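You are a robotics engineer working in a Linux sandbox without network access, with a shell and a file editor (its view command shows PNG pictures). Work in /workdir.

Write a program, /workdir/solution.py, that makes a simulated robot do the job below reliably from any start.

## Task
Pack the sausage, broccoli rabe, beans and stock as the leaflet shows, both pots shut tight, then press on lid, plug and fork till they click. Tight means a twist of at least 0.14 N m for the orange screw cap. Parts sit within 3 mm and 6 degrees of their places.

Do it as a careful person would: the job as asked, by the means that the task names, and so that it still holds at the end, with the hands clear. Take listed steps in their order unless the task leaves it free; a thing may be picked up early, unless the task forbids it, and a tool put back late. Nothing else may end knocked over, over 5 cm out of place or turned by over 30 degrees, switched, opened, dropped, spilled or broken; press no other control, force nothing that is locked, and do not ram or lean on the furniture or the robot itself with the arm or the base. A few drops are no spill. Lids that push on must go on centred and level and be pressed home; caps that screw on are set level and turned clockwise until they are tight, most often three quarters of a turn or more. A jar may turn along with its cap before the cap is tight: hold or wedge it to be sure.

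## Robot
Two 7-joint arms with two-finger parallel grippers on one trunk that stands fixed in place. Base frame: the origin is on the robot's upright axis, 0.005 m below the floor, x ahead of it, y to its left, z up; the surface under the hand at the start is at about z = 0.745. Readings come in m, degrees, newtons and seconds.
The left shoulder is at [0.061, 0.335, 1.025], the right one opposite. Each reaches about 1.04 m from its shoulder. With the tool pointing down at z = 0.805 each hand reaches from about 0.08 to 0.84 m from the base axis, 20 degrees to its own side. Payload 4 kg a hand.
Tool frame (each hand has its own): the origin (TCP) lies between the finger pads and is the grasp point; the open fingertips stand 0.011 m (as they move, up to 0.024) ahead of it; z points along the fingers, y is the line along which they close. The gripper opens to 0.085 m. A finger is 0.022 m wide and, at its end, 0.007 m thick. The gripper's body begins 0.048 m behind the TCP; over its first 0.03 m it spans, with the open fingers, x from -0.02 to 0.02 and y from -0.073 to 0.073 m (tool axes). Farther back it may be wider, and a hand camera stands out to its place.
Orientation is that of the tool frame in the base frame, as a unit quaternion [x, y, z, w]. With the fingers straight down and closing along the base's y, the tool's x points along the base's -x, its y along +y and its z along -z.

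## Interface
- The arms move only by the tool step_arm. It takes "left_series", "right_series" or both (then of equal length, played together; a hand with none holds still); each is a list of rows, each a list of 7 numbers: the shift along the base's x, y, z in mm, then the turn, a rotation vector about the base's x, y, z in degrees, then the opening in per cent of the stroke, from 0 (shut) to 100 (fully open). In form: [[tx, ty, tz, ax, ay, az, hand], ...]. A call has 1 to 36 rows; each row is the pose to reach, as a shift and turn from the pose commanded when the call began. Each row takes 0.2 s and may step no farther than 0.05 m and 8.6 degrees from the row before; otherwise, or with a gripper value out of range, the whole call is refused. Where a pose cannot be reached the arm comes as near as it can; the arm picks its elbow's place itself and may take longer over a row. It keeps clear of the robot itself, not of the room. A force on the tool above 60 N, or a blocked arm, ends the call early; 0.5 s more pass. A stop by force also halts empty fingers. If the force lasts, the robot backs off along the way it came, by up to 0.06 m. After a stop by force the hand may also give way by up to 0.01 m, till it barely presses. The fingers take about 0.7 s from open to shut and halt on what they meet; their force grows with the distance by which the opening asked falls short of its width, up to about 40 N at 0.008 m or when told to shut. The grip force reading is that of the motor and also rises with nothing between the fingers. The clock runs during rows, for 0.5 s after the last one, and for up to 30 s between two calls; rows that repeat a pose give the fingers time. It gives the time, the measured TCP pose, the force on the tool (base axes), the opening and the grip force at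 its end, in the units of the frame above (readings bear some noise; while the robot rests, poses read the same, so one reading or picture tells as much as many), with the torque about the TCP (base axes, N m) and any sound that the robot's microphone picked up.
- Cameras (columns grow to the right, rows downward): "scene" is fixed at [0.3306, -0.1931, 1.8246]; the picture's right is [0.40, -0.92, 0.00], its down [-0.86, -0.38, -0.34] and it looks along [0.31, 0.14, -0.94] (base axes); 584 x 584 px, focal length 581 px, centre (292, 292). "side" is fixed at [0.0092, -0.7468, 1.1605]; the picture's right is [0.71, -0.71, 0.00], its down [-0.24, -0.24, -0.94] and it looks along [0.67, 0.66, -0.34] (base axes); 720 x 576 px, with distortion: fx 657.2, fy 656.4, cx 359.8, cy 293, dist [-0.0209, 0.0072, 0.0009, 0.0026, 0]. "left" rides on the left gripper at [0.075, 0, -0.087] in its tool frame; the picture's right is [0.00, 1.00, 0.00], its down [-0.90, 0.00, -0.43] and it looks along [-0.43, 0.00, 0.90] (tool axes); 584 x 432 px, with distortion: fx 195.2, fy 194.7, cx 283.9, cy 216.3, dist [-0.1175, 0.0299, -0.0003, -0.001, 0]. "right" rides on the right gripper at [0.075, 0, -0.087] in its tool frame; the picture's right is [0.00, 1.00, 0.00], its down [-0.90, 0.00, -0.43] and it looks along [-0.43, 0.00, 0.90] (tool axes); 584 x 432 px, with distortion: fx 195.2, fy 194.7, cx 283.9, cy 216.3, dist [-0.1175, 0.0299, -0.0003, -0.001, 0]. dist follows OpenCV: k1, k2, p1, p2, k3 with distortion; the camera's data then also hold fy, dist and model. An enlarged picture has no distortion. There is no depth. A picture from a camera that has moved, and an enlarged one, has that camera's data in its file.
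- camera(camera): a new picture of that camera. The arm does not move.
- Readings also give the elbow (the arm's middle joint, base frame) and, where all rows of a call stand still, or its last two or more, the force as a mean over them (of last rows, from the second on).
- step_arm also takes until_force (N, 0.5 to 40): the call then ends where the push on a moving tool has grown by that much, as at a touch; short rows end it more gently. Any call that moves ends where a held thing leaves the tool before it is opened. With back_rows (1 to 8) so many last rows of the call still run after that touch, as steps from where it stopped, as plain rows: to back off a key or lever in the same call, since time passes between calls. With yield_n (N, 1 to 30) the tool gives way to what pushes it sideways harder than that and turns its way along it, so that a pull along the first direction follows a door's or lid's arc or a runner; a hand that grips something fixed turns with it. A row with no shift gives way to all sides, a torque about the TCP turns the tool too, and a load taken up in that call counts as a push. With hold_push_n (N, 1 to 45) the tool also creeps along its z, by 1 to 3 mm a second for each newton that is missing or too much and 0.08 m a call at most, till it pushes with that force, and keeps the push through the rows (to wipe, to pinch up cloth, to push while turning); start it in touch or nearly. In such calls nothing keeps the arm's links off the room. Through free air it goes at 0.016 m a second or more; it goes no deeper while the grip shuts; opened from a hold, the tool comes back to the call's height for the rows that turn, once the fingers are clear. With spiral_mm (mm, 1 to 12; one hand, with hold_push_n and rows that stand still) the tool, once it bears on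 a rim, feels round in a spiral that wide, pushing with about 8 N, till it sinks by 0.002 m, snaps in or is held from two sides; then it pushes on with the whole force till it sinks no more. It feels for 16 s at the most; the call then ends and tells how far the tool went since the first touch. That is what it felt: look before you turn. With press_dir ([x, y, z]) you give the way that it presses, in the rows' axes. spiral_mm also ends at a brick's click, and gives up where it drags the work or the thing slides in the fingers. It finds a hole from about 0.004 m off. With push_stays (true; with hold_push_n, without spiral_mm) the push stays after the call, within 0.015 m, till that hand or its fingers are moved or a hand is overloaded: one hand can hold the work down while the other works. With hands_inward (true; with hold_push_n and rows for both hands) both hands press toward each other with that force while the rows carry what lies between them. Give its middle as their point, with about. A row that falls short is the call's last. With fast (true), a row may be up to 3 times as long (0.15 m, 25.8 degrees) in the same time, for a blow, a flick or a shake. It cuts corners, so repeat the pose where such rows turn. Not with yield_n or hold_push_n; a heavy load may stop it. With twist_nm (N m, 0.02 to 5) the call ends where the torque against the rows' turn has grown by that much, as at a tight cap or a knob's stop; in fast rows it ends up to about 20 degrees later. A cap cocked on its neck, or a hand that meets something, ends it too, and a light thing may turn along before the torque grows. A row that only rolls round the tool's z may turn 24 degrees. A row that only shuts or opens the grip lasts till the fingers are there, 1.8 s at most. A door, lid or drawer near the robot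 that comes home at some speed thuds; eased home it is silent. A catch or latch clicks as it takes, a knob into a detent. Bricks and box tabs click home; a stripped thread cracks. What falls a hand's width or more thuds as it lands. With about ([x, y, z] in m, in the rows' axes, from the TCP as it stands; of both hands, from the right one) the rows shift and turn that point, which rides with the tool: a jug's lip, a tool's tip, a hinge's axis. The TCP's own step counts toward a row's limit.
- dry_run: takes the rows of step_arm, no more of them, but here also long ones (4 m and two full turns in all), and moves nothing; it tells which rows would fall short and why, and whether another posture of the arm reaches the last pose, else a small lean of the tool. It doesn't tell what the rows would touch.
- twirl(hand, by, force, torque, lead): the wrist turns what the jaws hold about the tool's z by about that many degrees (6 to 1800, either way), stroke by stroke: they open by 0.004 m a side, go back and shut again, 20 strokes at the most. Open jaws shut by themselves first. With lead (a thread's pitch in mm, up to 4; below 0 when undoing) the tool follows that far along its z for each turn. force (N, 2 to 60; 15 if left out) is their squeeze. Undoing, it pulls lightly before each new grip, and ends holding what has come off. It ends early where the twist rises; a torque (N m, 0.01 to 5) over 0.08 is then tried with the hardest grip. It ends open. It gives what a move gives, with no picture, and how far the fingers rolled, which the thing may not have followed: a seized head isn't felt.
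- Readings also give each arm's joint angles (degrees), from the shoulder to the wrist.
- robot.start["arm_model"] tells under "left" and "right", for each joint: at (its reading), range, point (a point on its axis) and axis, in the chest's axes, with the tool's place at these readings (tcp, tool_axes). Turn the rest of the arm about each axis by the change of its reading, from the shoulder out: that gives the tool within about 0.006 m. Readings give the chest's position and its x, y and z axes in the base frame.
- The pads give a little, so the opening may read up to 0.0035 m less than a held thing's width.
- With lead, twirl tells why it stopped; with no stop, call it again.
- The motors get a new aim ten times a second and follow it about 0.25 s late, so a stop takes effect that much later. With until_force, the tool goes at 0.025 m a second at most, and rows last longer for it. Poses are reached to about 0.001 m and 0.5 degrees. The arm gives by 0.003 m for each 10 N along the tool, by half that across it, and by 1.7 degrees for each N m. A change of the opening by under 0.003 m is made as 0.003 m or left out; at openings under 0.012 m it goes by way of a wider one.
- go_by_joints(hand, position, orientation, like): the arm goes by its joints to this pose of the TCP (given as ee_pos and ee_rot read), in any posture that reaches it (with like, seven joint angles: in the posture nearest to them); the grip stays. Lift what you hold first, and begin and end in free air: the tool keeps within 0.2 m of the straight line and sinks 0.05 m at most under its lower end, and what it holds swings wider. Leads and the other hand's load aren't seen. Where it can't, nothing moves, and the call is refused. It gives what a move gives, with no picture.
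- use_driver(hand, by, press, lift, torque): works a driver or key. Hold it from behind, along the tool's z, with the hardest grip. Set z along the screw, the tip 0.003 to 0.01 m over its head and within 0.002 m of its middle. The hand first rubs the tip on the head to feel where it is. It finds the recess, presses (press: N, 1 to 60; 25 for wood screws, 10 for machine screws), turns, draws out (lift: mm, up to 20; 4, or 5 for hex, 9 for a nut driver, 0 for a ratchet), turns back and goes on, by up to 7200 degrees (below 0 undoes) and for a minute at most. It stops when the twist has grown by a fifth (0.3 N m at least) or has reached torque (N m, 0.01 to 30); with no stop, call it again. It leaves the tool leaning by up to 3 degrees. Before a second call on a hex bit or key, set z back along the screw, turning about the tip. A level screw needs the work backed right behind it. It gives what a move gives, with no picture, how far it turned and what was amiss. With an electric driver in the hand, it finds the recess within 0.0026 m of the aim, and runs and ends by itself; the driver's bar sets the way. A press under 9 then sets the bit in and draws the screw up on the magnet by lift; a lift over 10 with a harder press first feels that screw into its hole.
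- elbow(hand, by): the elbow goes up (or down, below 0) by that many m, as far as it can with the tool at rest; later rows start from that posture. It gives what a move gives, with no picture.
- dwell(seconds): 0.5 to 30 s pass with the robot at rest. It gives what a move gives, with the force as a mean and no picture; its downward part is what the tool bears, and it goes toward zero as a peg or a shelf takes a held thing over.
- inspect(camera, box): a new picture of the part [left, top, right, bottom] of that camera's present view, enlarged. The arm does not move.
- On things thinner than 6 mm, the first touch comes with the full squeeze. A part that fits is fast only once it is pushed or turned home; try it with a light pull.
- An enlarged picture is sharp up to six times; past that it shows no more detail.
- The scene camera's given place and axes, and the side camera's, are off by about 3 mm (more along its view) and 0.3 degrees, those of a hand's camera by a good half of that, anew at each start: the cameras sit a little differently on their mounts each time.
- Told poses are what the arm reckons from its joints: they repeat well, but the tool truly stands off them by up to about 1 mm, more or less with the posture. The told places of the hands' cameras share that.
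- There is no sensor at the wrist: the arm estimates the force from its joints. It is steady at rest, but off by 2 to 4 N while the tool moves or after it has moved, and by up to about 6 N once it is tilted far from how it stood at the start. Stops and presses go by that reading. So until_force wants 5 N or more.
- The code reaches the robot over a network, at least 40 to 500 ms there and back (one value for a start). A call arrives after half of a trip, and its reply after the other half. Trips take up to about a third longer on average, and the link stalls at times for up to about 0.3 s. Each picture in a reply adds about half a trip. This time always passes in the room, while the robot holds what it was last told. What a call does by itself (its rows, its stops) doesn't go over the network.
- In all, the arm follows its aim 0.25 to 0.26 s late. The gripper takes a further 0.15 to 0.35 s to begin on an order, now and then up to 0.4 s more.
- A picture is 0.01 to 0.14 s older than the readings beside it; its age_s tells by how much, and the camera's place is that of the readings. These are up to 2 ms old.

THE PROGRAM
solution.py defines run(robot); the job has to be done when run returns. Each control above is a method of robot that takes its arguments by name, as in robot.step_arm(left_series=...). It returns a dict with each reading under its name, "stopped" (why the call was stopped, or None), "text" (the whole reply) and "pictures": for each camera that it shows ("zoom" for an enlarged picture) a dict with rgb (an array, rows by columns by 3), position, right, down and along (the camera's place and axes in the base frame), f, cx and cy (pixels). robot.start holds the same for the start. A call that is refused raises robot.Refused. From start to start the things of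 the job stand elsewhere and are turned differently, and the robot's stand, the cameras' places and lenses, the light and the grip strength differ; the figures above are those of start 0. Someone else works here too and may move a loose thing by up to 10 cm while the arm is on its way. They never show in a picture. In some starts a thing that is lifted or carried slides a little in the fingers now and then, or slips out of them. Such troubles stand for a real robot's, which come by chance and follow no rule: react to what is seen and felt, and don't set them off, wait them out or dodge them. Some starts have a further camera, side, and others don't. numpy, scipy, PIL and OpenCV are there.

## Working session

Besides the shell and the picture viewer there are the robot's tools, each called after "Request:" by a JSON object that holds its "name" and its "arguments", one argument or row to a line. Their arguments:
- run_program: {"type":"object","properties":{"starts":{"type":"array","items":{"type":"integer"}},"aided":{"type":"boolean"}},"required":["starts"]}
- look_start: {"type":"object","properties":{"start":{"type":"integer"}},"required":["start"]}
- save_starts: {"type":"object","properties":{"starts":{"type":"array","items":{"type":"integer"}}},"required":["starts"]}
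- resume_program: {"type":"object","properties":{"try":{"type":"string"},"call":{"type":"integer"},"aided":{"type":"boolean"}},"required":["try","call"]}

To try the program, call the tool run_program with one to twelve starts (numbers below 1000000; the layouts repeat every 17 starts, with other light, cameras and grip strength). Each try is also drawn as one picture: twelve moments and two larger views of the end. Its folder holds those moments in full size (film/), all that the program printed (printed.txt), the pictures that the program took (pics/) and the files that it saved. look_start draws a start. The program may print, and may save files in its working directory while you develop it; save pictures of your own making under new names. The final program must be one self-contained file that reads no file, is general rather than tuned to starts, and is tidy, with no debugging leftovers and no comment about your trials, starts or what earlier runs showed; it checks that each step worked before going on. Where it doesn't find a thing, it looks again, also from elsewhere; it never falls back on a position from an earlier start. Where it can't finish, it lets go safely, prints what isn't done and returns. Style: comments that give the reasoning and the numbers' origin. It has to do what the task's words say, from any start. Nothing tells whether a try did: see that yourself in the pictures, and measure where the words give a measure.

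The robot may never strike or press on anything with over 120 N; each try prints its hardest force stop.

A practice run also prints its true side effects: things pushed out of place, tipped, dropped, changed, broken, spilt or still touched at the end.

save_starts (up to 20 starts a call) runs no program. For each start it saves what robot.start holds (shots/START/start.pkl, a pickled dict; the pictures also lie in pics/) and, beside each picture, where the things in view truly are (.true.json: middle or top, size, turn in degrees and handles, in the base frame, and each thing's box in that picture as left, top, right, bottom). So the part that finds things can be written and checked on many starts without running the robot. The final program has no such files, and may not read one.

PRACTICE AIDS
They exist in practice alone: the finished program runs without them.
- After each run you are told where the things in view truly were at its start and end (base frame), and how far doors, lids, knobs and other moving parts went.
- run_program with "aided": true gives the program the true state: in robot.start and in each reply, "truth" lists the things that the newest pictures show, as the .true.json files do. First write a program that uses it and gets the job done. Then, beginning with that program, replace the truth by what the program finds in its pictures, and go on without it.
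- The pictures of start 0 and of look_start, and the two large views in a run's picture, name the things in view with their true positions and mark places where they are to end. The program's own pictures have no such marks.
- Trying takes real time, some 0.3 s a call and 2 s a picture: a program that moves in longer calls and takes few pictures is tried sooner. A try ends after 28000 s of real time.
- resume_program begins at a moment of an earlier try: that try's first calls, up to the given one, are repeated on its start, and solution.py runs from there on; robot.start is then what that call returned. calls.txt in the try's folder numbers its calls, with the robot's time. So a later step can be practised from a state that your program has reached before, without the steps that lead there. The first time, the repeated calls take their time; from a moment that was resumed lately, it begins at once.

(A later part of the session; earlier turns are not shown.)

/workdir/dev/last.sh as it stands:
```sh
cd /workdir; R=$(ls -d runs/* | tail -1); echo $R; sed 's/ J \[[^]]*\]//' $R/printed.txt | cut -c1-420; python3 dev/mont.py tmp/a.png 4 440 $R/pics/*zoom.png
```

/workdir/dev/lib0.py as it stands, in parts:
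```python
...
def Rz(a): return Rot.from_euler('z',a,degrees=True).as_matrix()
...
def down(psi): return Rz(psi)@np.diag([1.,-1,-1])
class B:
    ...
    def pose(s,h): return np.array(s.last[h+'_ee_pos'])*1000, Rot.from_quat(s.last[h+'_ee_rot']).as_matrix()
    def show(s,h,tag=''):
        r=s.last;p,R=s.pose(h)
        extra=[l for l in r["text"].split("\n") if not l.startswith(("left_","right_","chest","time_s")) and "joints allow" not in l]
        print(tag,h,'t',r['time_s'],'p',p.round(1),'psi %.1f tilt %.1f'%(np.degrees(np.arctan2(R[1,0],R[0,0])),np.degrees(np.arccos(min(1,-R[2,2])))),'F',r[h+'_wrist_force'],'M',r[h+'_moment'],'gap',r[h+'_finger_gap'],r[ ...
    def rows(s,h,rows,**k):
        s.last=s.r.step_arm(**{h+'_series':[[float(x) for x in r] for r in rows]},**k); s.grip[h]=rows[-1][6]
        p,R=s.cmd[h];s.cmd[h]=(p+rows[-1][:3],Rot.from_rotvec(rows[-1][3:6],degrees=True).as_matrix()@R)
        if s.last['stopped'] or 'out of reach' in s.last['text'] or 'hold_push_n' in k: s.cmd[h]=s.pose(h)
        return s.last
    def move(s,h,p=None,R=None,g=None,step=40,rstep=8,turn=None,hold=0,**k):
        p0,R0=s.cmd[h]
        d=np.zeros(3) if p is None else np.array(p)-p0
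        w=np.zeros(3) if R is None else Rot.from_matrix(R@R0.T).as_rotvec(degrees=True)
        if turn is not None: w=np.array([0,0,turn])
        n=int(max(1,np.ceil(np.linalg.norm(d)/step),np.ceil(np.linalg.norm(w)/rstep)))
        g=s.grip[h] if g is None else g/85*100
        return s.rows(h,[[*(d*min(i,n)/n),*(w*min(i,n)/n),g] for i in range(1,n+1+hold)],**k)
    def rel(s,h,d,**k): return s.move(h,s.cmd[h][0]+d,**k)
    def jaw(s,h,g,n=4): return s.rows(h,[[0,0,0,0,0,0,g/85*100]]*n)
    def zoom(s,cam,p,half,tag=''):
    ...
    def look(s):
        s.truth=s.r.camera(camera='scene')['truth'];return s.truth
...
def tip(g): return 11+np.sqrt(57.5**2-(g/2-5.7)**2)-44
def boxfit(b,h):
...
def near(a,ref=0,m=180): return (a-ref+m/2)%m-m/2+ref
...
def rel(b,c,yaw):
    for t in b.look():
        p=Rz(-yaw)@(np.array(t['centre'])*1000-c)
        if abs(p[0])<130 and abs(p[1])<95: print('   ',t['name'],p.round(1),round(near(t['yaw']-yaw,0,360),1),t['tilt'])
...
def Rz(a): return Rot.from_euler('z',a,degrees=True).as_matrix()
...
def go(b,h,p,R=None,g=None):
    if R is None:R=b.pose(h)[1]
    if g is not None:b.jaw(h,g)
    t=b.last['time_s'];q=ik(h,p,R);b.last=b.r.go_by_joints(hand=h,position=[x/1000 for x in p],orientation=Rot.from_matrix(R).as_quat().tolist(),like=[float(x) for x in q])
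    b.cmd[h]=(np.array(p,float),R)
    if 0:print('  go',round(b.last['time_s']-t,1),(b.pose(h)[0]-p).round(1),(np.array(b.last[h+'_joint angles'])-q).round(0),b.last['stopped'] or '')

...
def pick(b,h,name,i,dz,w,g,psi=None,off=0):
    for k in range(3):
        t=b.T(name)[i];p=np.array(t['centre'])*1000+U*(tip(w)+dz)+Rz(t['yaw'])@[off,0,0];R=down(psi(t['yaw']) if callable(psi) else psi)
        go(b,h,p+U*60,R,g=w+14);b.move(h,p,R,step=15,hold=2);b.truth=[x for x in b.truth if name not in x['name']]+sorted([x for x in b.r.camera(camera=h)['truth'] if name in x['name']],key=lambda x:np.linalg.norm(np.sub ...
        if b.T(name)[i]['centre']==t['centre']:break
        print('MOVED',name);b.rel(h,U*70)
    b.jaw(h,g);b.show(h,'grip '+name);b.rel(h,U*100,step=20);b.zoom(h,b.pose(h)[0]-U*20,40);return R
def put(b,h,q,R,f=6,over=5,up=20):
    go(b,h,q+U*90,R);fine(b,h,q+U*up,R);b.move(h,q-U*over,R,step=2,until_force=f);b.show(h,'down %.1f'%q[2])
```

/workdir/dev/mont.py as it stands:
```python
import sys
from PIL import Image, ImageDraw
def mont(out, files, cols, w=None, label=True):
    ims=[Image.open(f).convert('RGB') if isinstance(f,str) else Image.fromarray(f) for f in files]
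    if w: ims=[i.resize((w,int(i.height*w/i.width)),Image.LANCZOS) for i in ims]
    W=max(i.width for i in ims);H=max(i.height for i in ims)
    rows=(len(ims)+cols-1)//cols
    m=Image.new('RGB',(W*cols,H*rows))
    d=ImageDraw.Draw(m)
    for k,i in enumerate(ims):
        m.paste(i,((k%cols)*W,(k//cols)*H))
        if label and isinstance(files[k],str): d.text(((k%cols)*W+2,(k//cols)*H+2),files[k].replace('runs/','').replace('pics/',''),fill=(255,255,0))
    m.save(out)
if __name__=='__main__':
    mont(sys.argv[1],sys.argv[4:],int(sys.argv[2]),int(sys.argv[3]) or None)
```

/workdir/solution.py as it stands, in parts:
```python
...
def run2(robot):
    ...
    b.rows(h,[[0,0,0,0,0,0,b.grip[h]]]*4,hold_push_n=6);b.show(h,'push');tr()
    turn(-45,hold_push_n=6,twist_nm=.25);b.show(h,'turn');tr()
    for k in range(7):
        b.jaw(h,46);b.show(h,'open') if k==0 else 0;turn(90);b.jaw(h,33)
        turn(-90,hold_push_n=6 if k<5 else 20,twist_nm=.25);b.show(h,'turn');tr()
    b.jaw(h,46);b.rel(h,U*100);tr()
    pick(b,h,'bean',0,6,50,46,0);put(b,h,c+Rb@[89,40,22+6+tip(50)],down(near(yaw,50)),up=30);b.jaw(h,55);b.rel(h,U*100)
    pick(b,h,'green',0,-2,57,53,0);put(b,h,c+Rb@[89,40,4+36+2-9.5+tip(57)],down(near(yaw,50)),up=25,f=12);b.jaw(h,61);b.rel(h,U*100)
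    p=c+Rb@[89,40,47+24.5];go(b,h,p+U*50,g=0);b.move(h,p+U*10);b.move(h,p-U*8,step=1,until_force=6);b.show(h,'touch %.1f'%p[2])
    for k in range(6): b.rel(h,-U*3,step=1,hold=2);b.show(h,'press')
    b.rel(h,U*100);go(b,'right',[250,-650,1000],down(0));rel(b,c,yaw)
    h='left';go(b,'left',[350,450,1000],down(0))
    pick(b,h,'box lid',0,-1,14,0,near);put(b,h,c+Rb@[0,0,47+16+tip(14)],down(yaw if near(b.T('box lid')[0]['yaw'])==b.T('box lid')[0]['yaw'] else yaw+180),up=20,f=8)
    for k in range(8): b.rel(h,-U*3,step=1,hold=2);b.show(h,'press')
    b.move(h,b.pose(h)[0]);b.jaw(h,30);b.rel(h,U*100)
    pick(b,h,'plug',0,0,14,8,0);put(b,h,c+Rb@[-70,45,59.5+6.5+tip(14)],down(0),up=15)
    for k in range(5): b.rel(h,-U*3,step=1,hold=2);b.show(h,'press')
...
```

```bash
sh /workdir/dev/last.sh | grep -v '^$' | sed 's/ t [0-9.]* / /; s/stopped in row/ST/; s/(right hand): the//; s/(left hand): the//; s/by as much as was asked//'
```

```text
runs/010_start8
med res 0.08001249597730928 267 pose [599.25 -17.5  733.5  -93.74] cor [ 0.2   0.24  0.11  0.09 -0.06 -0.03]
{}
[ 0.   -0.    0.04 -0.    0.   -0.04]
grip stock right p [348.9  41.4 796.5] psi 80.0 tilt 0.1 F [-0.4, -0.5, 0.9] M [0.04, -0.13, 0.16] gap 0.0347 23.3 
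  fine [-0.8 -0.1 -0.1] [ 0.08 -0.08 -0.07]
down 800.3 right p [ 551.6 -103.2  800.6] psi 86.2 tilt 0.1 F [-0.7, 0.4, 2.0] M [-0.2, -0.12, 0.07] gap 0.0347 22.7 ['ST 18  force on the tool changed ']
grip orange right p [ 348.9 -387.3  767.8] psi 0.0 tilt 0.3 F [0.2, 0.0, 1.5] M [0.03, 0.08, 0.23] gap 0.0416 23.4 
  fine [-0.2 -0.2 -0. ] [ 0.16 -0.01 -0.07]
down 801.9 right p [ 551.7 -103.7  810.9] psi 86.2 tilt 0.2 F [0.0, 0.0, 1.5] M [-0.06, -0.05, 0.28] gap 0.0413 24.0 ['ST 11  force on the tool changed ']
push right p [ 551.8 -103.6  810.8] psi 86.2 tilt 0.2 F [-1.0, -0.6, 6.3] M [-0.1, 0.03, 0.28] gap 0.0413 23.7 
     [('chicke', 26, 13.0, 0), ('orange', 49, 131.0, 0)]
turn right p [ 552.4 -103.4  810.1] psi 41.2 tilt 0.2 F [0.0, -0.7, 6.3] M [-0.17, 0.09, 0.24] gap 0.0413 23.1 
     [('chicke', 26, 3.0, 0), ('orange', 48, 86.0, 0)]
open right p [ 552.3 -103.4  810.2] psi 41.2 tilt 0.2 F [0.1, 0.5, 1.2] M [-0.15, 0.06, 0.19] gap 0.0464 0.0 
turn right p [ 552.9 -103.3  807.4] psi 41.2 tilt 0.3 F [-0.7, 0.8, 5.0] M [-0.27, -0.07, 0.11] gap 0.0413 39.4 
     [('chicke', 26, -3.0, 0), ('orange', 48, -4.0, 0)]
turn right p [ 552.9 -103.3  802.9] psi 41.4 tilt 0.3 F [-0.6, -0.1, 5.8] M [-0.06, 0.05, 0.11] gap 0.0413 38.9 
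     [('chicke', 26, -13.0, 0), ('orange', 47, -94.0, 0)]
turn right p [ 552.5 -103.2  798.4] psi 41.2 tilt 0.3 F [-0.8, -1.6, 5.3] M [-0.03, -0.02, -0.06] gap 0.0413 39.4 
     [('chicke', 26, -23.0, 0), ('orange', 46, 176.0, 0)]
turn right p [ 552.8 -103.2  794.6] psi 41.5 tilt 0.1 F [-0.5, -0.6, 5.4] M [-0.09, -0.06, 0.08] gap 0.0413 39.7 
     [('chicke', 26, -107.0, 0), ('orange', 46, 87.0, 0)]
turn right p [ 553.5 -102.9  791.1] psi 41.1 tilt 0.3 F [0.7, -0.2, 5.3] M [-0.05, -0.02, 0.02] gap 0.0416 38.9 
     [('chicke', 26, 162.0, 0), ('orange', 46, -3.0, 0)]
turn right p [ 553.3 -102.9  786.9] psi 100.4 tilt 0.2 F [0.3, -0.8, -0.5] M [0.02, 0.02, 0.05] gap 0.0416 39.3 ['ST 5  torque grew by the amount asked']
     [('chicke', 26, 132.0, 0), ('orange', 46, -34.0, 0)]
turn right p [ 556.4 -100.6  786.4] psi 133.3 tilt 0.6 F [0.2, 0.2, 1.1] M [-0.2, -0.03, -0.08] gap 0.0419 33.0 ['ST 9  torque grew by the amount asked']
     [('chicke', 26, 89.0, 0), ('orange', 46, -78.0, 0)]
     [('chicke', 26, 89.0, 0), ('orange', 46, -78.0, 0)]
grip bean right p [ 433.9 -135.4  785.4] psi 0.2 tilt 0.2 F [0.4, 0.5, 0.9] M [0.0, 0.03, 0.28] gap 0.0509 19.5 
  fine [-0.2  0.1 -0.2] [ 0.01  0.16 -0.07]
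down 789.2 right p [ 633.9 -108.7  796.2] psi 86.2 tilt 0.2 F [1.1, 1.1, 0.8] M [-0.1, 0.1, 0.11] gap 0.0504 17.9 ['ST 16  force on the tool changed ']
grip green right p [ 438.4 -370.6  766.4] psi 0.2 tilt 0.3 F [0.4, 0.9, 0.3] M [-0.18, 0.0, 0.23] gap 0.0568 18.8 
  fine [-0.2  0.  -0.1] [ 0.16 -0.01 -0.07]
down 792.3 right p [ 633.7 -108.6  808.6] psi 86.2 tilt 0.5 F [0.6, 0.8, 1.0] M [-0.14, -0.05, 0.11] gap 0.0563 19.4 ['ST 10  force on the tool changed ']
touch 811.5 right p [ 633.8 -109.1  804.8] psi 86.2 tilt 0.0 F [-0.2, 1.4, 0.7] M [-0.14, -0.04, 0.17] gap 0.0 29.1 
press right p [ 634.1 -108.9  803.3] psi 86.2 tilt 0.2 F [-1.1, 0.7, 4.3] M [-0.1, -0.05, 0.12] gap 0.0 30.3 
press right p [ 634.1 -108.9  803.3] psi 86.2 tilt 0.2 F [-2.9, 0.0, 8.6] M [-0.12, -0.01, 0.14] gap 0.0 30.3 
press right p [ 634.3 -108.8  803.3] psi 86.2 tilt 0.2 F [-4.3, -0.6, 13.1] M [-0.14, 0.03, 0.12] gap 0.0 30.3 
press right p [ 634.4 -108.8  803.3] psi 86.3 tilt 0.3 F [-4.8, -1.5, 17.3] M [-0.17, 0.06, 0.17] gap 0.0 29.9 
press right p [ 634.6 -108.6  803.2] psi 86.3 tilt 0.3 F [-6.4, -2.2, 21.7] M [-0.19, 0.1, 0.16] gap 0.0 30.1 
press right p [ 635.2 -108.3  803.3] psi 86.3 tilt 0.4 F [-7.7, -2.0, 25.3] M [-0.21, 0.15, 0.17] gap 0.0 30.0 
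    supper box [-2.9  5.6 28. ] 1.7 0
    white bean pot [84.5 48.4 22. ] 153.7 0
    chicken stock pot [ 86.8 -32.7  26. ] -177.3 0
    green pot lid [89.7 -0.4 33. ] -0.3 93
    orange screw cap [ 86.8 -32.7  46. ] 15.7 0
grip box lid left p [637.9 293.9 780.8] psi 8.1 tilt 0.1 F [-1.3, 0.4, 0.7] M [-0.09, -0.28, 0.15] gap 0.0141 40.2 
  fine [-0.3 -0.4 -0.5] [ 0.08  0.08 -0.15]
down 827.5 left p [599.5 -17.7 836.6] psi -93.8 tilt 0.3 F [-1.1, 0.6, 0.0] M [-0.25, -0.14, 0.07] gap 0.0141 39.7 ['ST 10  force on the tool changed ']
press left p [599.5 -17.9 836.6] psi -93.8 tilt 0.3 F [-1.7, 0.4, 4.5] M [0.2, 0.09, 0.12] gap 0.0141 40.2 
press left p [599.8 -17.9 836.6] psi -93.8 tilt 0.2 F [-4.3, 1.2, 10.9] M [0.2, 0.09, 0.21] gap 0.0141 40.4 
press left p [599.7 -18.  836.5] psi -93.8 tilt 0.4 F [-4.2, 1.7, 12.7] M [-0.22, -0.19, 0.0] gap 0.0141 40.0 
press left p [599.8 -18.1 836.5] psi -93.8 tilt 0.4 F [-5.4, 2.6, 16.3] M [-0.08, -0.12, -0.01] gap 0.0141 39.8 
press left p [599.9 -18.2 836.4] psi -93.8 tilt 0.4 F [-7.0, 3.4, 20.7] M [0.07, -0.03, 0.15] gap 0.0141 39.4 
press left p [599.8 -18.8 836.6] psi -93.8 tilt 0.4 F [-7.8, 4.1, 23.1] M [-0.12, -0.12, 0.0] gap 0.0141 39.6 
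press left p [600.  -19.  836.6] psi -93.7 tilt 0.6 F [-9.5, 5.2, 28.0] M [0.0, -0.04, 0.08] gap 0.0141 40.3 
press left p [601.1 -19.5 836.5] psi -93.7 tilt 0.6 F [-9.7, 5.4, 31.9] M [0.15, 0.06, 0.11] gap 0.0141 40.0 
grip plug left p [492.2 142.1 774.5] psi -0.1 tilt 0.2 F [0.0, 0.6, 0.4] M [-0.08, 0.05, 0.08] gap 0.0141 23.6 
  fine [-0.2  0.2 -0.3] [-0.23  0.   -0.11]
down 830.5 left p [648.5  49.3 842.3] psi -0.1 tilt 0.2 F [-1.4, 0.7, 1.5] M [-0.12, -0.08, 0.17] gap 0.0141 23.0 ['ST 5  force on the tool changed ']
press left p [648.6  49.2 842.2] psi -0.1 tilt 0.2 F [-2.5, 1.3, 5.4] M [-0.11, -0.04, 0.16] gap 0.0141 23.2 
press left p [649.2  49.4 842.2] psi -0.1 tilt 0.3 F [-3.1, 1.9, 9.0] M [-0.08, 0.0, 0.17] gap 0.0141 23.0 
press left p [650.2  49.3 841.7] psi -0.1 tilt 0.6 F [-1.6, 1.5, 10.2] M [-0.12, -0.03, 0.21] gap 0.0141 22.8 
press left p [651.9  49.4 840.3] psi -0.1 tilt 0.7 F [-0.5, 2.1, 13.0] M [-0.11, -0.07, 0.17] gap 0.0136 22.8 
press left p [651.2  49.  836.7] psi 0.0 tilt 0.7 F [-0.5, 1.8, 12.6] M [-0.29, -0.07, 0.18] gap 0.0136 22.8 
grip fork left p [422.4 285.1 768.1] psi -94.2 tilt 0.3 F [-0.4, 1.1, 0.3] M [-0.08, -0.04, 0.02] gap 0.0141 39.6 
  fine [-82.2 246.5 -40.5] [-0.25 -0.07 -0.47]
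down 827.5 left p [466.2 242.5 782.5] psi -94.2 tilt 0.3 F [-0.1, 0.4, 1.2] M [0.09, 0.14, 0.11] gap 0.0 32.3 
press left p [466.1 242.5 780. ] psi -94.2 tilt 0.3 F [-0.2, 0.4, 0.8] M [0.0, 0.06, 0.15] gap 0.0 32.1 
press left p [465.9 242.7 776.5] psi -94.2 tilt 0.3 F [-0.7, 0.6, 0.6] M [0.04, -0.01, 0.09] gap 0.0 31.6 
press left p [466.3 242.6 776.4] psi -94.2 tilt 0.3 F [-1.9, 0.9, 7.4] M [0.06, 0.05, 0.12] gap 0.0 32.3 
press left p [466.1 242.6 776.3] psi -94.2 tilt 0.3 F [-3.3, 0.8, 13.3] M [0.08, 0.09, 0.1] gap 0.0 32.1 
press left p [469.6 242.2 776.5] psi -94.2 tilt 0.7 F [-0.6, 1.1, 17.8] M [0.08, -0.07, 0.04] gap 0.0 32.2 
press left p [475.3 241.6 775.3] psi -94.2 tilt 1.5 F [6.5, 1.2, 19.2] M [0.03, -0.16, 0.13] gap 0.0 32.0 
Traceback (most recent call last):
  File "solution.py", line 130, in run
    try: run2(robot)
         ~~~~^^^^^^^
  File "solution.py", line 162, in run2
    b.move(h,b.pose(h)[0]);b.jaw(h,30);b.rel(h,U*100);b.zoom(h,c+U*60,120)
                                                      ~~~~~~^^^^^^^^^^^^^^
  File "solution.py", line 37, in zoom
    r=s.r.inspect(camera=cam,box=[int(max(0,u-hw)),int(max(0,v-hh)),int(min(W,u+hw)),int(min(H,v+hh))])
Refused: -1853 is not a number from 0 to 584
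```

```bash
cd /workdir
cat >> dev/lib0.py <<'E'
_log=open('log.txt','w');_print=print
def print(*a): _print(*a,file=_log,flush=True)
E
cat > dev/last.sh <<'E'
cd /workdir; for R in $(ls -d runs/* | tail -${1:-1}); do echo $R; sed 's/ J \[[^]]*\]//; s/ t [0-9.]* / /; s/stopped in row/ST/; s/(right hand): the//; s/(left hand): the//; s/by as much as was asked//; s/ left p//; s/ right p//;s/, /,/g;s/force on the tool changed/F/' $R/log.txt | grep -v '^  fine\|^{}\|^med\|^\[' | cut -c1-420 ; done
E
cat dev/lib0.py - > solution.py <<'E'
def run(robot):
    b=B(robot);k0=b.T('supper')[0]['yaw']
    b.move('left',[300,600,1000]);go(b,'right',[250,-650,1000],down(0));b.look()
    def push(f,n=6,**k): b.rows(h,[[0,0,0,0,0,0,b.grip[h]]]*n,hold_push_n=f,**k);b.show(h,'push%d'%f)
    def tr():
        T=robot.inspect(camera=h,box=[224,200,344,290])['truth'];print('    ',[(t['name'][:6],round(t['centre'][2]*1000-c[2]),t['yaw'],t['tilt']) for t in T if 'stock' in t['name'] or 'orange' in t['name']])
    def turn(a,s=8,**k):
        n=int(np.ceil(abs(a)/s));b.rows(h,[[0,0,0,0,0,a*i/n,b.grip[h]] for i in range(1,n+1)]+[[0,0,0,0,0,a,b.grip[h]]]*2,**k)
    if k0==-94:
        h='right';c,yaw=boxfit(b,h);Rb=Rz(yaw)
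        pick(b,h,'bean',0,6,50,46,0);put(b,h,c+Rb@[89,40,22+6+tip(50)],down(near(yaw,50)),up=30);b.jaw(h,55);b.rel(h,U*100)
        pick(b,h,'green',0,-2,57,53,0);put(b,h,c+Rb@[89,40,4+36+2-9.5+tip(57)],down(near(yaw,50)),up=25,f=12);push(15);b.jaw(h,61);b.rel(h,U*100)
        p=c+Rb@[89,40,47+24.5];go(b,h,p+U*50,g=0);b.move(h,p+U*10);b.move(h,p-U*8,step=1,until_force=6);b.show(h,'touch %.1f'%p[2])
        push(20);push(45);b.rel(h,U*100)
        pick(b,h,'stock',0,11,35,29,80);put(b,h,c+Rb@[89,-42,26+11+tip(35)],down(near(yaw,50)),up=30);b.jaw(h,45);b.rel(h,U*100)
        pick(b,h,'orange',0,-3,42,35,0);put(b,h,c+Rb@[89,-42,4+44+2-10.5+tip(42)],down(near(yaw,50)),up=25)
        push(6);tr();turn(-45,hold_push_n=6,twist_nm=.25);b.show(h,'turn');tr()
        for k,(f,tw) in enumerate(((6,.25),(6,.25),(20,.2),(20,.3),(40,.45),(45,.8))):
            b.jaw(h,46);b.show(h,'open') if k<1 else 0;turn(90);b.show(h,'back') if k<2 else 0
            b.cmd[h]=b.pose(h);b.move(h,c+Rb@[89,-42,45+tip(42)]);b.jaw(h,33);b.show(h,'shut')
            if f>6:push(f,push_stays=True)
            turn(-90,4,hold_push_n=f,twist_nm=tw);b.show(h,'turn');tr()
        b.jaw(h,46);b.rel(h,U*100);tr();go(b,'right',[250,-650,1000],down(0));rel(b,c,yaw)
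        return
    h='left';go(b,'left',[350,450,1000],down(0));c,yaw=boxfit(b,h);Rb=Rz(yaw)
    pick(b,h,'box lid',0,-1,14,0,near);put(b,h,c+Rb@[0,0,47+16+tip(14)],down(yaw),up=20,f=8)
    for f in(10,20,30,45):push(f)
    b.jaw(h,30);b.rel(h,U*100)
    pick(b,h,'plug',0,0,14,8,0);put(b,h,c+Rb@[-70,45,59.5+6.5+tip(14)],down(0),up=15)
    for f in(8,16,25,40):push(f)
    b.jaw(h,30);b.rel(h,U*100)
    pick(b,h,'fork',0,-3,14,0,lambda a:a,off=-10);put(b,h,c+Rb@[-10,-52,59.5+3.5+tip(14)],down(yaw),up=15)
    for f in(8,16,25,40):push(f)
    b.jaw(h,30);b.rel(h,U*100);b.zoom(h,c+U*60,120)
    go(b,'left',[250,650,1000],down(0));rel(b,c,yaw)
    robot.inspect(camera='scene',box=[250,95,350,175])
E
```

```text
(no output)
```

Request:
{"name": "run_program", "arguments": {
  "starts": [3,9],
  "aided": true
}}

```text
start 3: the program ran to its end; ended at 245 s after 110 calls; force stops 0; side effects: none; picture: runs/011_start3/film.png
truly, at the start (base frame, m): supper box middle [0.607, 0.002, 0.773], turned -94.0 degrees; divider middle [0.419, 0.044, 0.773], turned -9.0 degrees; divider middle [0.459, 0.038, 0.773], turned -9.0 degrees; browned sausage middle [0.405, -0.342, 0.758], turned 127.0 degrees; broccoli rabe bundle middle [0.406, -0.199, 0.763], turned 54.0 degrees; browned sausage middle [0.545, -0.193, 0.77], turned 150.0 degrees; broccoli rabe bundle middle [0.707, -0.29, 0.759], turned -146.0 degrees; browned sausage middle [0.627, -0.255, 0.77], turned -90.0 degrees; broccoli rabe bundle middle [0.485, -0.291, 0.771], turned -90.0 degrees; white bean pot middle [0.35, -0.102, 0.763], turned 7.0 degrees; chicken stock pot middle [0.458, -0.101, 0.767], turned 158.0 degrees; green pot lid middle [0.361, -0.183, 0.753], turned -110.0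 degrees; orange screw cap middle [0.391, -0.382, 0.753], turned -115.0 degrees; box lid middle [0.557, 0.281, 0.762], turned 89.0 degrees; vent plug middle [0.38, 0.38, 0.755], turned 131.0 degrees; travel fork middle [0.387, 0.281, 0.752], turned 80.0 degrees
truly, at the end (base frame, m): supper box middle [0.59, 0.013, 0.773], turned -70.0 degrees; divider middle [0.413, 0.04, 0.773], turned -5.0 degrees; divider middle [0.453, 0.037, 0.773], turned -5.0 degrees; browned sausage middle [0.411, -0.337, 0.758], turned 127.0 degrees; broccoli rabe bundle middle [0.406, -0.199, 0.759], turned 54.0 degrees; browned sausage middle [0.545, -0.194, 0.77], turned 151.0 degrees; broccoli rabe bundle middle [0.707, -0.29, 0.759], turned -146.0 degrees; browned sausage middle [0.627, -0.255, 0.77], turned -90.0 degrees; broccoli rabe bundle middle [0.485, -0.291, 0.771], turned -90.0 degrees; white bean pot middle [0.659, -0.057, 0.767], turned 118.0 degrees; chicken stock pot middle [0.584, -0.088, 0.772], turned 35.0 degrees; green pot lid middle [0.659, -0.057, 0.783], turned 2.0 degrees; orange screw cap middle [0.625, -0.177, 0.76], turned -120.0 degrees; box lid middle [0.553, 0.296, 0.762], turned 91.0 degrees; vent plug middle [0.38, 0.38, 0.755], turned 131.0 degrees; travel fork middle [0.387, 0.281, 0.752], turned 80.0 degrees

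start 9: the program ran to its end; ended at 124 s after 60 calls; force stops 0; side effects: none; picture: runs/011_start9/film.png
truly, at the start (base frame, m): supper box middle [0.579, 0.136, 0.763], turned -85.0 degrees; divider middle [0.36, 0.184, 0.763], turned 1.0 degrees; divider middle [0.4, 0.184, 0.763], turned 1.0 degrees; browned sausage middle [0.499, -0.127, 0.76], turned -117.0 degrees; broccoli rabe bundle middle [0.371, -0.101, 0.749], turned 158.0 degrees; browned sausage middle [0.599, -0.264, 0.755], turned -91.0 degrees; broccoli rabe bundle middle [0.412, -0.258, 0.749], turned 111.0 degrees; browned sausage middle [0.746, -0.191, 0.748], turned 59.0 degrees; broccoli rabe bundle middle [0.677, -0.054, 0.761], turned -66.0 degrees; white bean pot middle [0.421, 0.041, 0.753], turned 4.0 degrees; chicken stock pot middle [0.323, 0.022, 0.757], turned -16.0 degrees; green pot lid middle [0.396, -0.144, 0.743], turned 146.0 degrees; orange screw cap middle [0.354, -0.048, 0.743], turned 139.0 degrees; box lid middle [0.542, 0.4, 0.752], turned 8.0 degrees; vent plug middle [0.313, 0.152, 0.745], turned 24.0 degrees; travel fork middle [0.338, 0.416, 0.742], turned -76.0 degrees
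truly, at the end (base frame, m): supper box middle [0.582, 0.136, 0.763], turned -85.0 degrees; divider middle [0.36, 0.184, 0.763], turned 1.0 degrees; divider middle [0.4, 0.184, 0.763], turned 1.0 degrees; browned sausage middle [0.499, -0.127, 0.76], turned -117.0 degrees; broccoli rabe bundle middle [0.371, -0.101, 0.749], turned 158.0 degrees; browned sausage middle [0.599, -0.264, 0.755], turned -91.0 degrees; broccoli rabe bundle middle [0.412, -0.258, 0.749], turned 111.0 degrees; browned sausage middle [0.746, -0.191, 0.748], turned 59.0 degrees; broccoli rabe bundle middle [0.677, -0.054, 0.761], turned -66.0 degrees; white bean pot middle [0.421, 0.041, 0.753], turned 4.0 degrees; chicken stock pot middle [0.323, 0.022, 0.757], turned -16.0 degrees; green pot lid middle [0.396, -0.144, 0.743], turned 146.0 degrees; orange screw cap middle [0.354, -0.048, 0.743], turned 139.0 degrees; box lid middle [0.582, 0.136, 0.8], turned -85.0 degrees; vent plug middle [0.62, 0.21, 0.802], turned 15.0 degrees; travel fork middle [0.531, 0.13, 0.805], turned -84.0 degrees
```

```bash
sh /workdir/dev/last.sh 2
```

```text
runs/011_start3
grip bean [ 349.9 -101.8  790.5] psi 0.0 tilt 0.1 F [2.6,-0.9,-0.5] M [0.08,0.33,-0.04] gap 0.0504 17.2 
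down 794.2 [640.7 -89.1 794.5] psi 86.0 tilt 0.2 F [-0.7,-1.0,0.2] M [0.13,-0.13,-0.02] gap 0.0504 17.1 ['ST 18  F ']
grip green [ 360.9 -183.   770.9] psi -0.1 tilt 0.0 F [0.6,0.0,0.0] M [-0.03,0.05,-0.04] gap 0.0571 17.1 
down 797.3 [641.3 -89.  801.4] psi 86.0 tilt 0.3 F [-1.0,0.8,1.0] M [-0.28,-0.13,-0.06] gap 0.0571 17.3 ['ST 15  F ']
push15 [641.8 -88.4 796.2] psi 85.9 tilt 0.3 F [-1.0,0.2,9.9] M [-0.28,0.12,-0.11] gap 0.0571 17.7 
touch 816.5 [640.8 -89.6 815.3] psi 86.0 tilt 0.3 F [-0.3,-0.1,-0.3] M [-0.08,-0.05,0.01] gap 0.0 29.6 ['ST 16  F ']
push20 [642.7 -88.6 815.1] psi 86.0 tilt 0.6 F [-6.5,-3.7,21.2] M [-0.09,0.1,0.09] gap 0.0 27.1 
push45 [645.8 -87.4 813.9] psi 86.0 tilt 1.3 F [-11.7,-5.0,44.4] M [-0.36,0.13,-0.07] gap 0.0 26.9 ['heard: snap']
grip stock [ 457.8 -101.5  801. ] psi 80.2 tilt 0.1 F [-0.4,0.4,-1.4] M [-0.29,-0.07,-0.02] gap 0.0344 21.2 
down 805.3 [558.9 -83.5 812.1] psi 86.0 tilt 0.2 F [0.0,-1.2,0.1] M [0.09,0.08,-0.03] gap 0.0344 21.5 ['ST 16  F ']
grip orange [ 391.2 -382.   772.4] psi 0.1 tilt 0.1 F [-0.1,1.5,1.1] M [-0.24,0.01,-0.15] gap 0.042 29.6 
down 806.9 [559.  -83.6 820.1] psi 85.9 tilt 0.2 F [0.4,-0.2,1.4] M [-0.1,0.08,-0.16] gap 0.042 29.2 ['ST 9  F ']
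push6 [559.2 -83.4 820.1] psi 85.9 tilt 0.2 F [0.5,-0.1,5.3] M [-0.12,0.03,-0.16] gap 0.042 28.5 
     [('chicke',26,165.0,0),('orange',56,-29.0,0)]
turn [560.6 -82.4 820. ] psi 41.5 tilt 0.6 F [0.5,0.6,5.7] M [-0.06,-0.11,-0.12] gap 0.042 29.2 
     [('chicke',26,161.0,0),('orange',56,-73.0,1)]
open [560.4 -82.7 820.1] psi 41.3 tilt 0.6 F [-0.9,0.5,0.4] M [-0.14,-0.05,-0.14] gap 0.0459 0.0 
back [559.2 -83.8 814.9] psi 131.0 tilt 0.3 F [0.1,0.0,-1.8] M [-0.08,-0.06,-0.07] gap 0.0459 0.0 
shut [558.1 -83.9 812.2] psi 131.0 tilt 0.3 F [0.6,2.2,0.8] M [-0.41,0.06,-0.06] gap 0.0333 0.1 
turn [559.3 -83.5 801.6] psi 40.7 tilt 0.1 F [-0.3,-2.0,8.2] M [0.03,-0.07,-0.11] gap 0.0381 17.4 
     [('chicke',27,129.0,85),('orange',15,-120.0,22)]
back [558.4 -83.4 797.3] psi 131.1 tilt 0.3 F [-0.4,0.2,1.8] M [-0.11,-0.23,-0.05] gap 0.0468 1.5 
shut [558.4 -84.2 812.6] psi 131.0 tilt 0.3 F [1.1,1.2,-1.6] M [-0.14,0.1,-0.15] gap 0.0333 0.1 
turn [558.8 -82.6 800.6] psi 41.3 tilt 0.3 F [-1.5,1.0,6.8] M [-0.11,0.06,-0.06] gap 0.0389 21.8 
     [('chicke',27,125.0,83),('orange',15,-120.0,22)]
shut [558.8 -84.3 812.9] psi 131.0 tilt 0.1 F [0.0,0.4,-0.9] M [-0.15,0.11,-0.01] gap 0.0336 0.0 
push20 [560.8 -83.  802.2] psi 131.2 tilt 0.4 F [-0.2,1.3,11.6] M [-0.24,-0.11,-0.01] gap 0.0375 18.8 
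turn [561.2 -80.6 801.8] psi 41.5 tilt 0.9 F [-3.5,1.1,18.8] M [0.02,-0.01,0.06] gap 0.0375 18.7 
     [('chicke',27,125.0,84),('orange',15,-120.0,22)]
shut [559.2 -84.1 812.4] psi 130.8 tilt 0.3 F [0.0,1.4,-1.1] M [-0.37,0.02,-0.07] gap 0.0328 0.1 
push20 [561.5 -82.6 805.1] psi 130.6 tilt 0.5 F [-4.5,-2.1,18.9] M [-0.23,-0.26,-0.12] gap 0.0353 19.1 
turn [557.7 -84.5 790.1] psi 117.2 tilt 0.2 F [1.5,1.8,0.0] M [-0.13,0.2,-0.06] gap 0.0417 26.6 ['ST 4  held thing left the tool']
     [('chicke',27,-156.0,84),('orange',15,-120.0,22)]
shut [558.7 -83.1 813.1] psi -152.9 tilt 0.5 F [0.9,-0.8,0.7] M [-0.09,0.14,-0.11] gap 0.0336 0.5 
push40 [561.5 -83.8 803.1] psi -152.9 tilt 0.9 F [-6.7,-5.7,37.6] M [-0.52,0.26,-0.07] gap 0.0367 19.4 
turn [565.8 -83.9 796.7] psi 117.1 tilt 1.2 F [-1.8,-5.5,38.9] M [-0.01,0.05,0.11] gap 0.0412 27.6 
     [('chicke',27,56.0,83),('orange',15,-120.0,22)]
shut [556.5 -84.7 806.6] psi -153.1 tilt 0.6 F [0.5,-0.5,0.6] M [-0.11,-0.05,-0.14] gap 0.0328 0.1 
push45 [557.  -83.2 781. ] psi -153.0 tilt 1.3 F [-6.1,-2.5,17.6] M [-0.48,-0.35,-0.19] gap 0.0336 2.3 
turn [568.4 -77.2 779.8] psi 172.8 tilt 1.5 F [-2.7,0.5,4.2] M [-0.1,-0.11,-0.06] gap 0.0291 0.0 ['ST 11  torque grew by the amount asked']
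     [('chicke',31,31.0,98),('orange',15,-120.0,22)]
     [('chicke',27,35.0,108),('orange',15,-120.0,22)]
    supper box [ -9.7 -17.4  28. ] 24.0 0
    white bean pot [55.4 56.2 22. ] -148.0 0
    chicken stock pot [ 91.5 -16.4  27. ] 129.0 108
    green pot lid [55.4 56.2 38. ] 96.0 0
runs/011_start9
grip box lid [542.1 399.7 775.8] psi 8.0 tilt 0.2 F [-0.6,0.9,0.0] M [-0.12,-0.2,0.07] gap 0.014 28.4 
down 822.5 [579.1 135.8 825. ] psi -84.7 tilt 0.1 F [0.0,0.6,0.8] M [-0.18,-0.14,0.06] gap 0.014 29.0 ['ST 13  F ']
push10 [579.1 135.6 824.9] psi -84.6 tilt 0.1 F [-1.3,0.9,8.8] M [-0.04,0.1,0.01] gap 0.014 28.8 
push20 [579.3 135.6 824.8] psi -84.7 tilt 0.2 F [-4.0,1.1,18.3] M [0.02,0.23,0.02] gap 0.014 28.4 
push30 [579.6 135.3 823.7] psi -84.7 tilt 0.4 F [-10.1,3.1,28.6] M [-0.05,0.0,0.07] gap 0.014 29.0 ['heard: snap']
push45 [580.4 134.7 819.5] psi -84.6 tilt 0.4 F [-10.0,4.3,40.5] M [-0.06,0.37,0.09] gap 0.014 29.3 
grip plug [313.1 151.5 769.3] psi -0.2 tilt 0.3 F [0.2,1.0,0.9] M [-0.14,-0.01,0.15] gap 0.014 16.9 
down 825.5 [616.8 209.9 829.3] psi 0.1 tilt 0.1 F [0.0,0.1,2.9] M [-0.03,-0.05,-0.01] gap 0.014 16.3 ['ST 8  F ']
push8 [616.8 209.9 829.3] psi 0.1 tilt 0.0 F [-1.6,0.6,7.3] M [-0.03,-0.01,0.0] gap 0.014 16.8 
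push16 [620.  209.8 827.6] psi 0.1 tilt 0.6 F [-1.3,1.8,14.2] M [-0.13,-0.15,0.01] gap 0.0135 16.7 
push25 [620.6 210.  822.2] psi 0.1 tilt 0.8 F [-3.5,3.0,25.3] M [-0.22,-0.02,-0.06] gap 0.0135 17.3 ['heard: snap']
push40 [620.6 210.  822.1] psi 0.1 tilt 0.8 F [-8.8,4.4,39.6] M [-0.2,0.17,-0.05] gap 0.0135 17.2 
grip fork [335.3 426.  763.3] psi -76.0 tilt 0.1 F [0.8,1.2,0.8] M [-0.18,0.09,0.16] gap 0.014 28.8 
down 822.5 [526.3 141.1 831.3] psi -84.5 tilt 0.2 F [-0.2,0.5,2.3] M [-0.01,-0.16,0.01] gap 0.014 28.5 ['ST 6  F ']
push8 [527.  141.1 831. ] psi -84.5 tilt 0.1 F [0.0,1.1,8.6] M [0.07,0.1,0.09] gap 0.014 29.2 
push16 [527.7 140.9 830.8] psi -84.5 tilt 0.2 F [-3.9,3.6,16.3] M [-0.27,0.01,0.04] gap 0.014 28.8 
push25 [527.9 140.9 830.5] psi -84.5 tilt 0.1 F [-4.6,3.7,24.4] M [-0.24,0.09,-0.01] gap 0.014 29.1 
push40 [528.9 140.9 827.9] psi -84.5 tilt 0.3 F [-7.1,6.2,40.1] M [0.0,0.33,0.06] gap 0.0161 28.9 
    supper box [ 0.3  3.4 28. ] -0.3 0
    box lid [ 0.3  3.4 65. ] -0.3 0
    vent plug [-69.9  48.1  67. ] 99.7 0
    travel fork [  1.6 -47.9  70. ] 0.7 2
```

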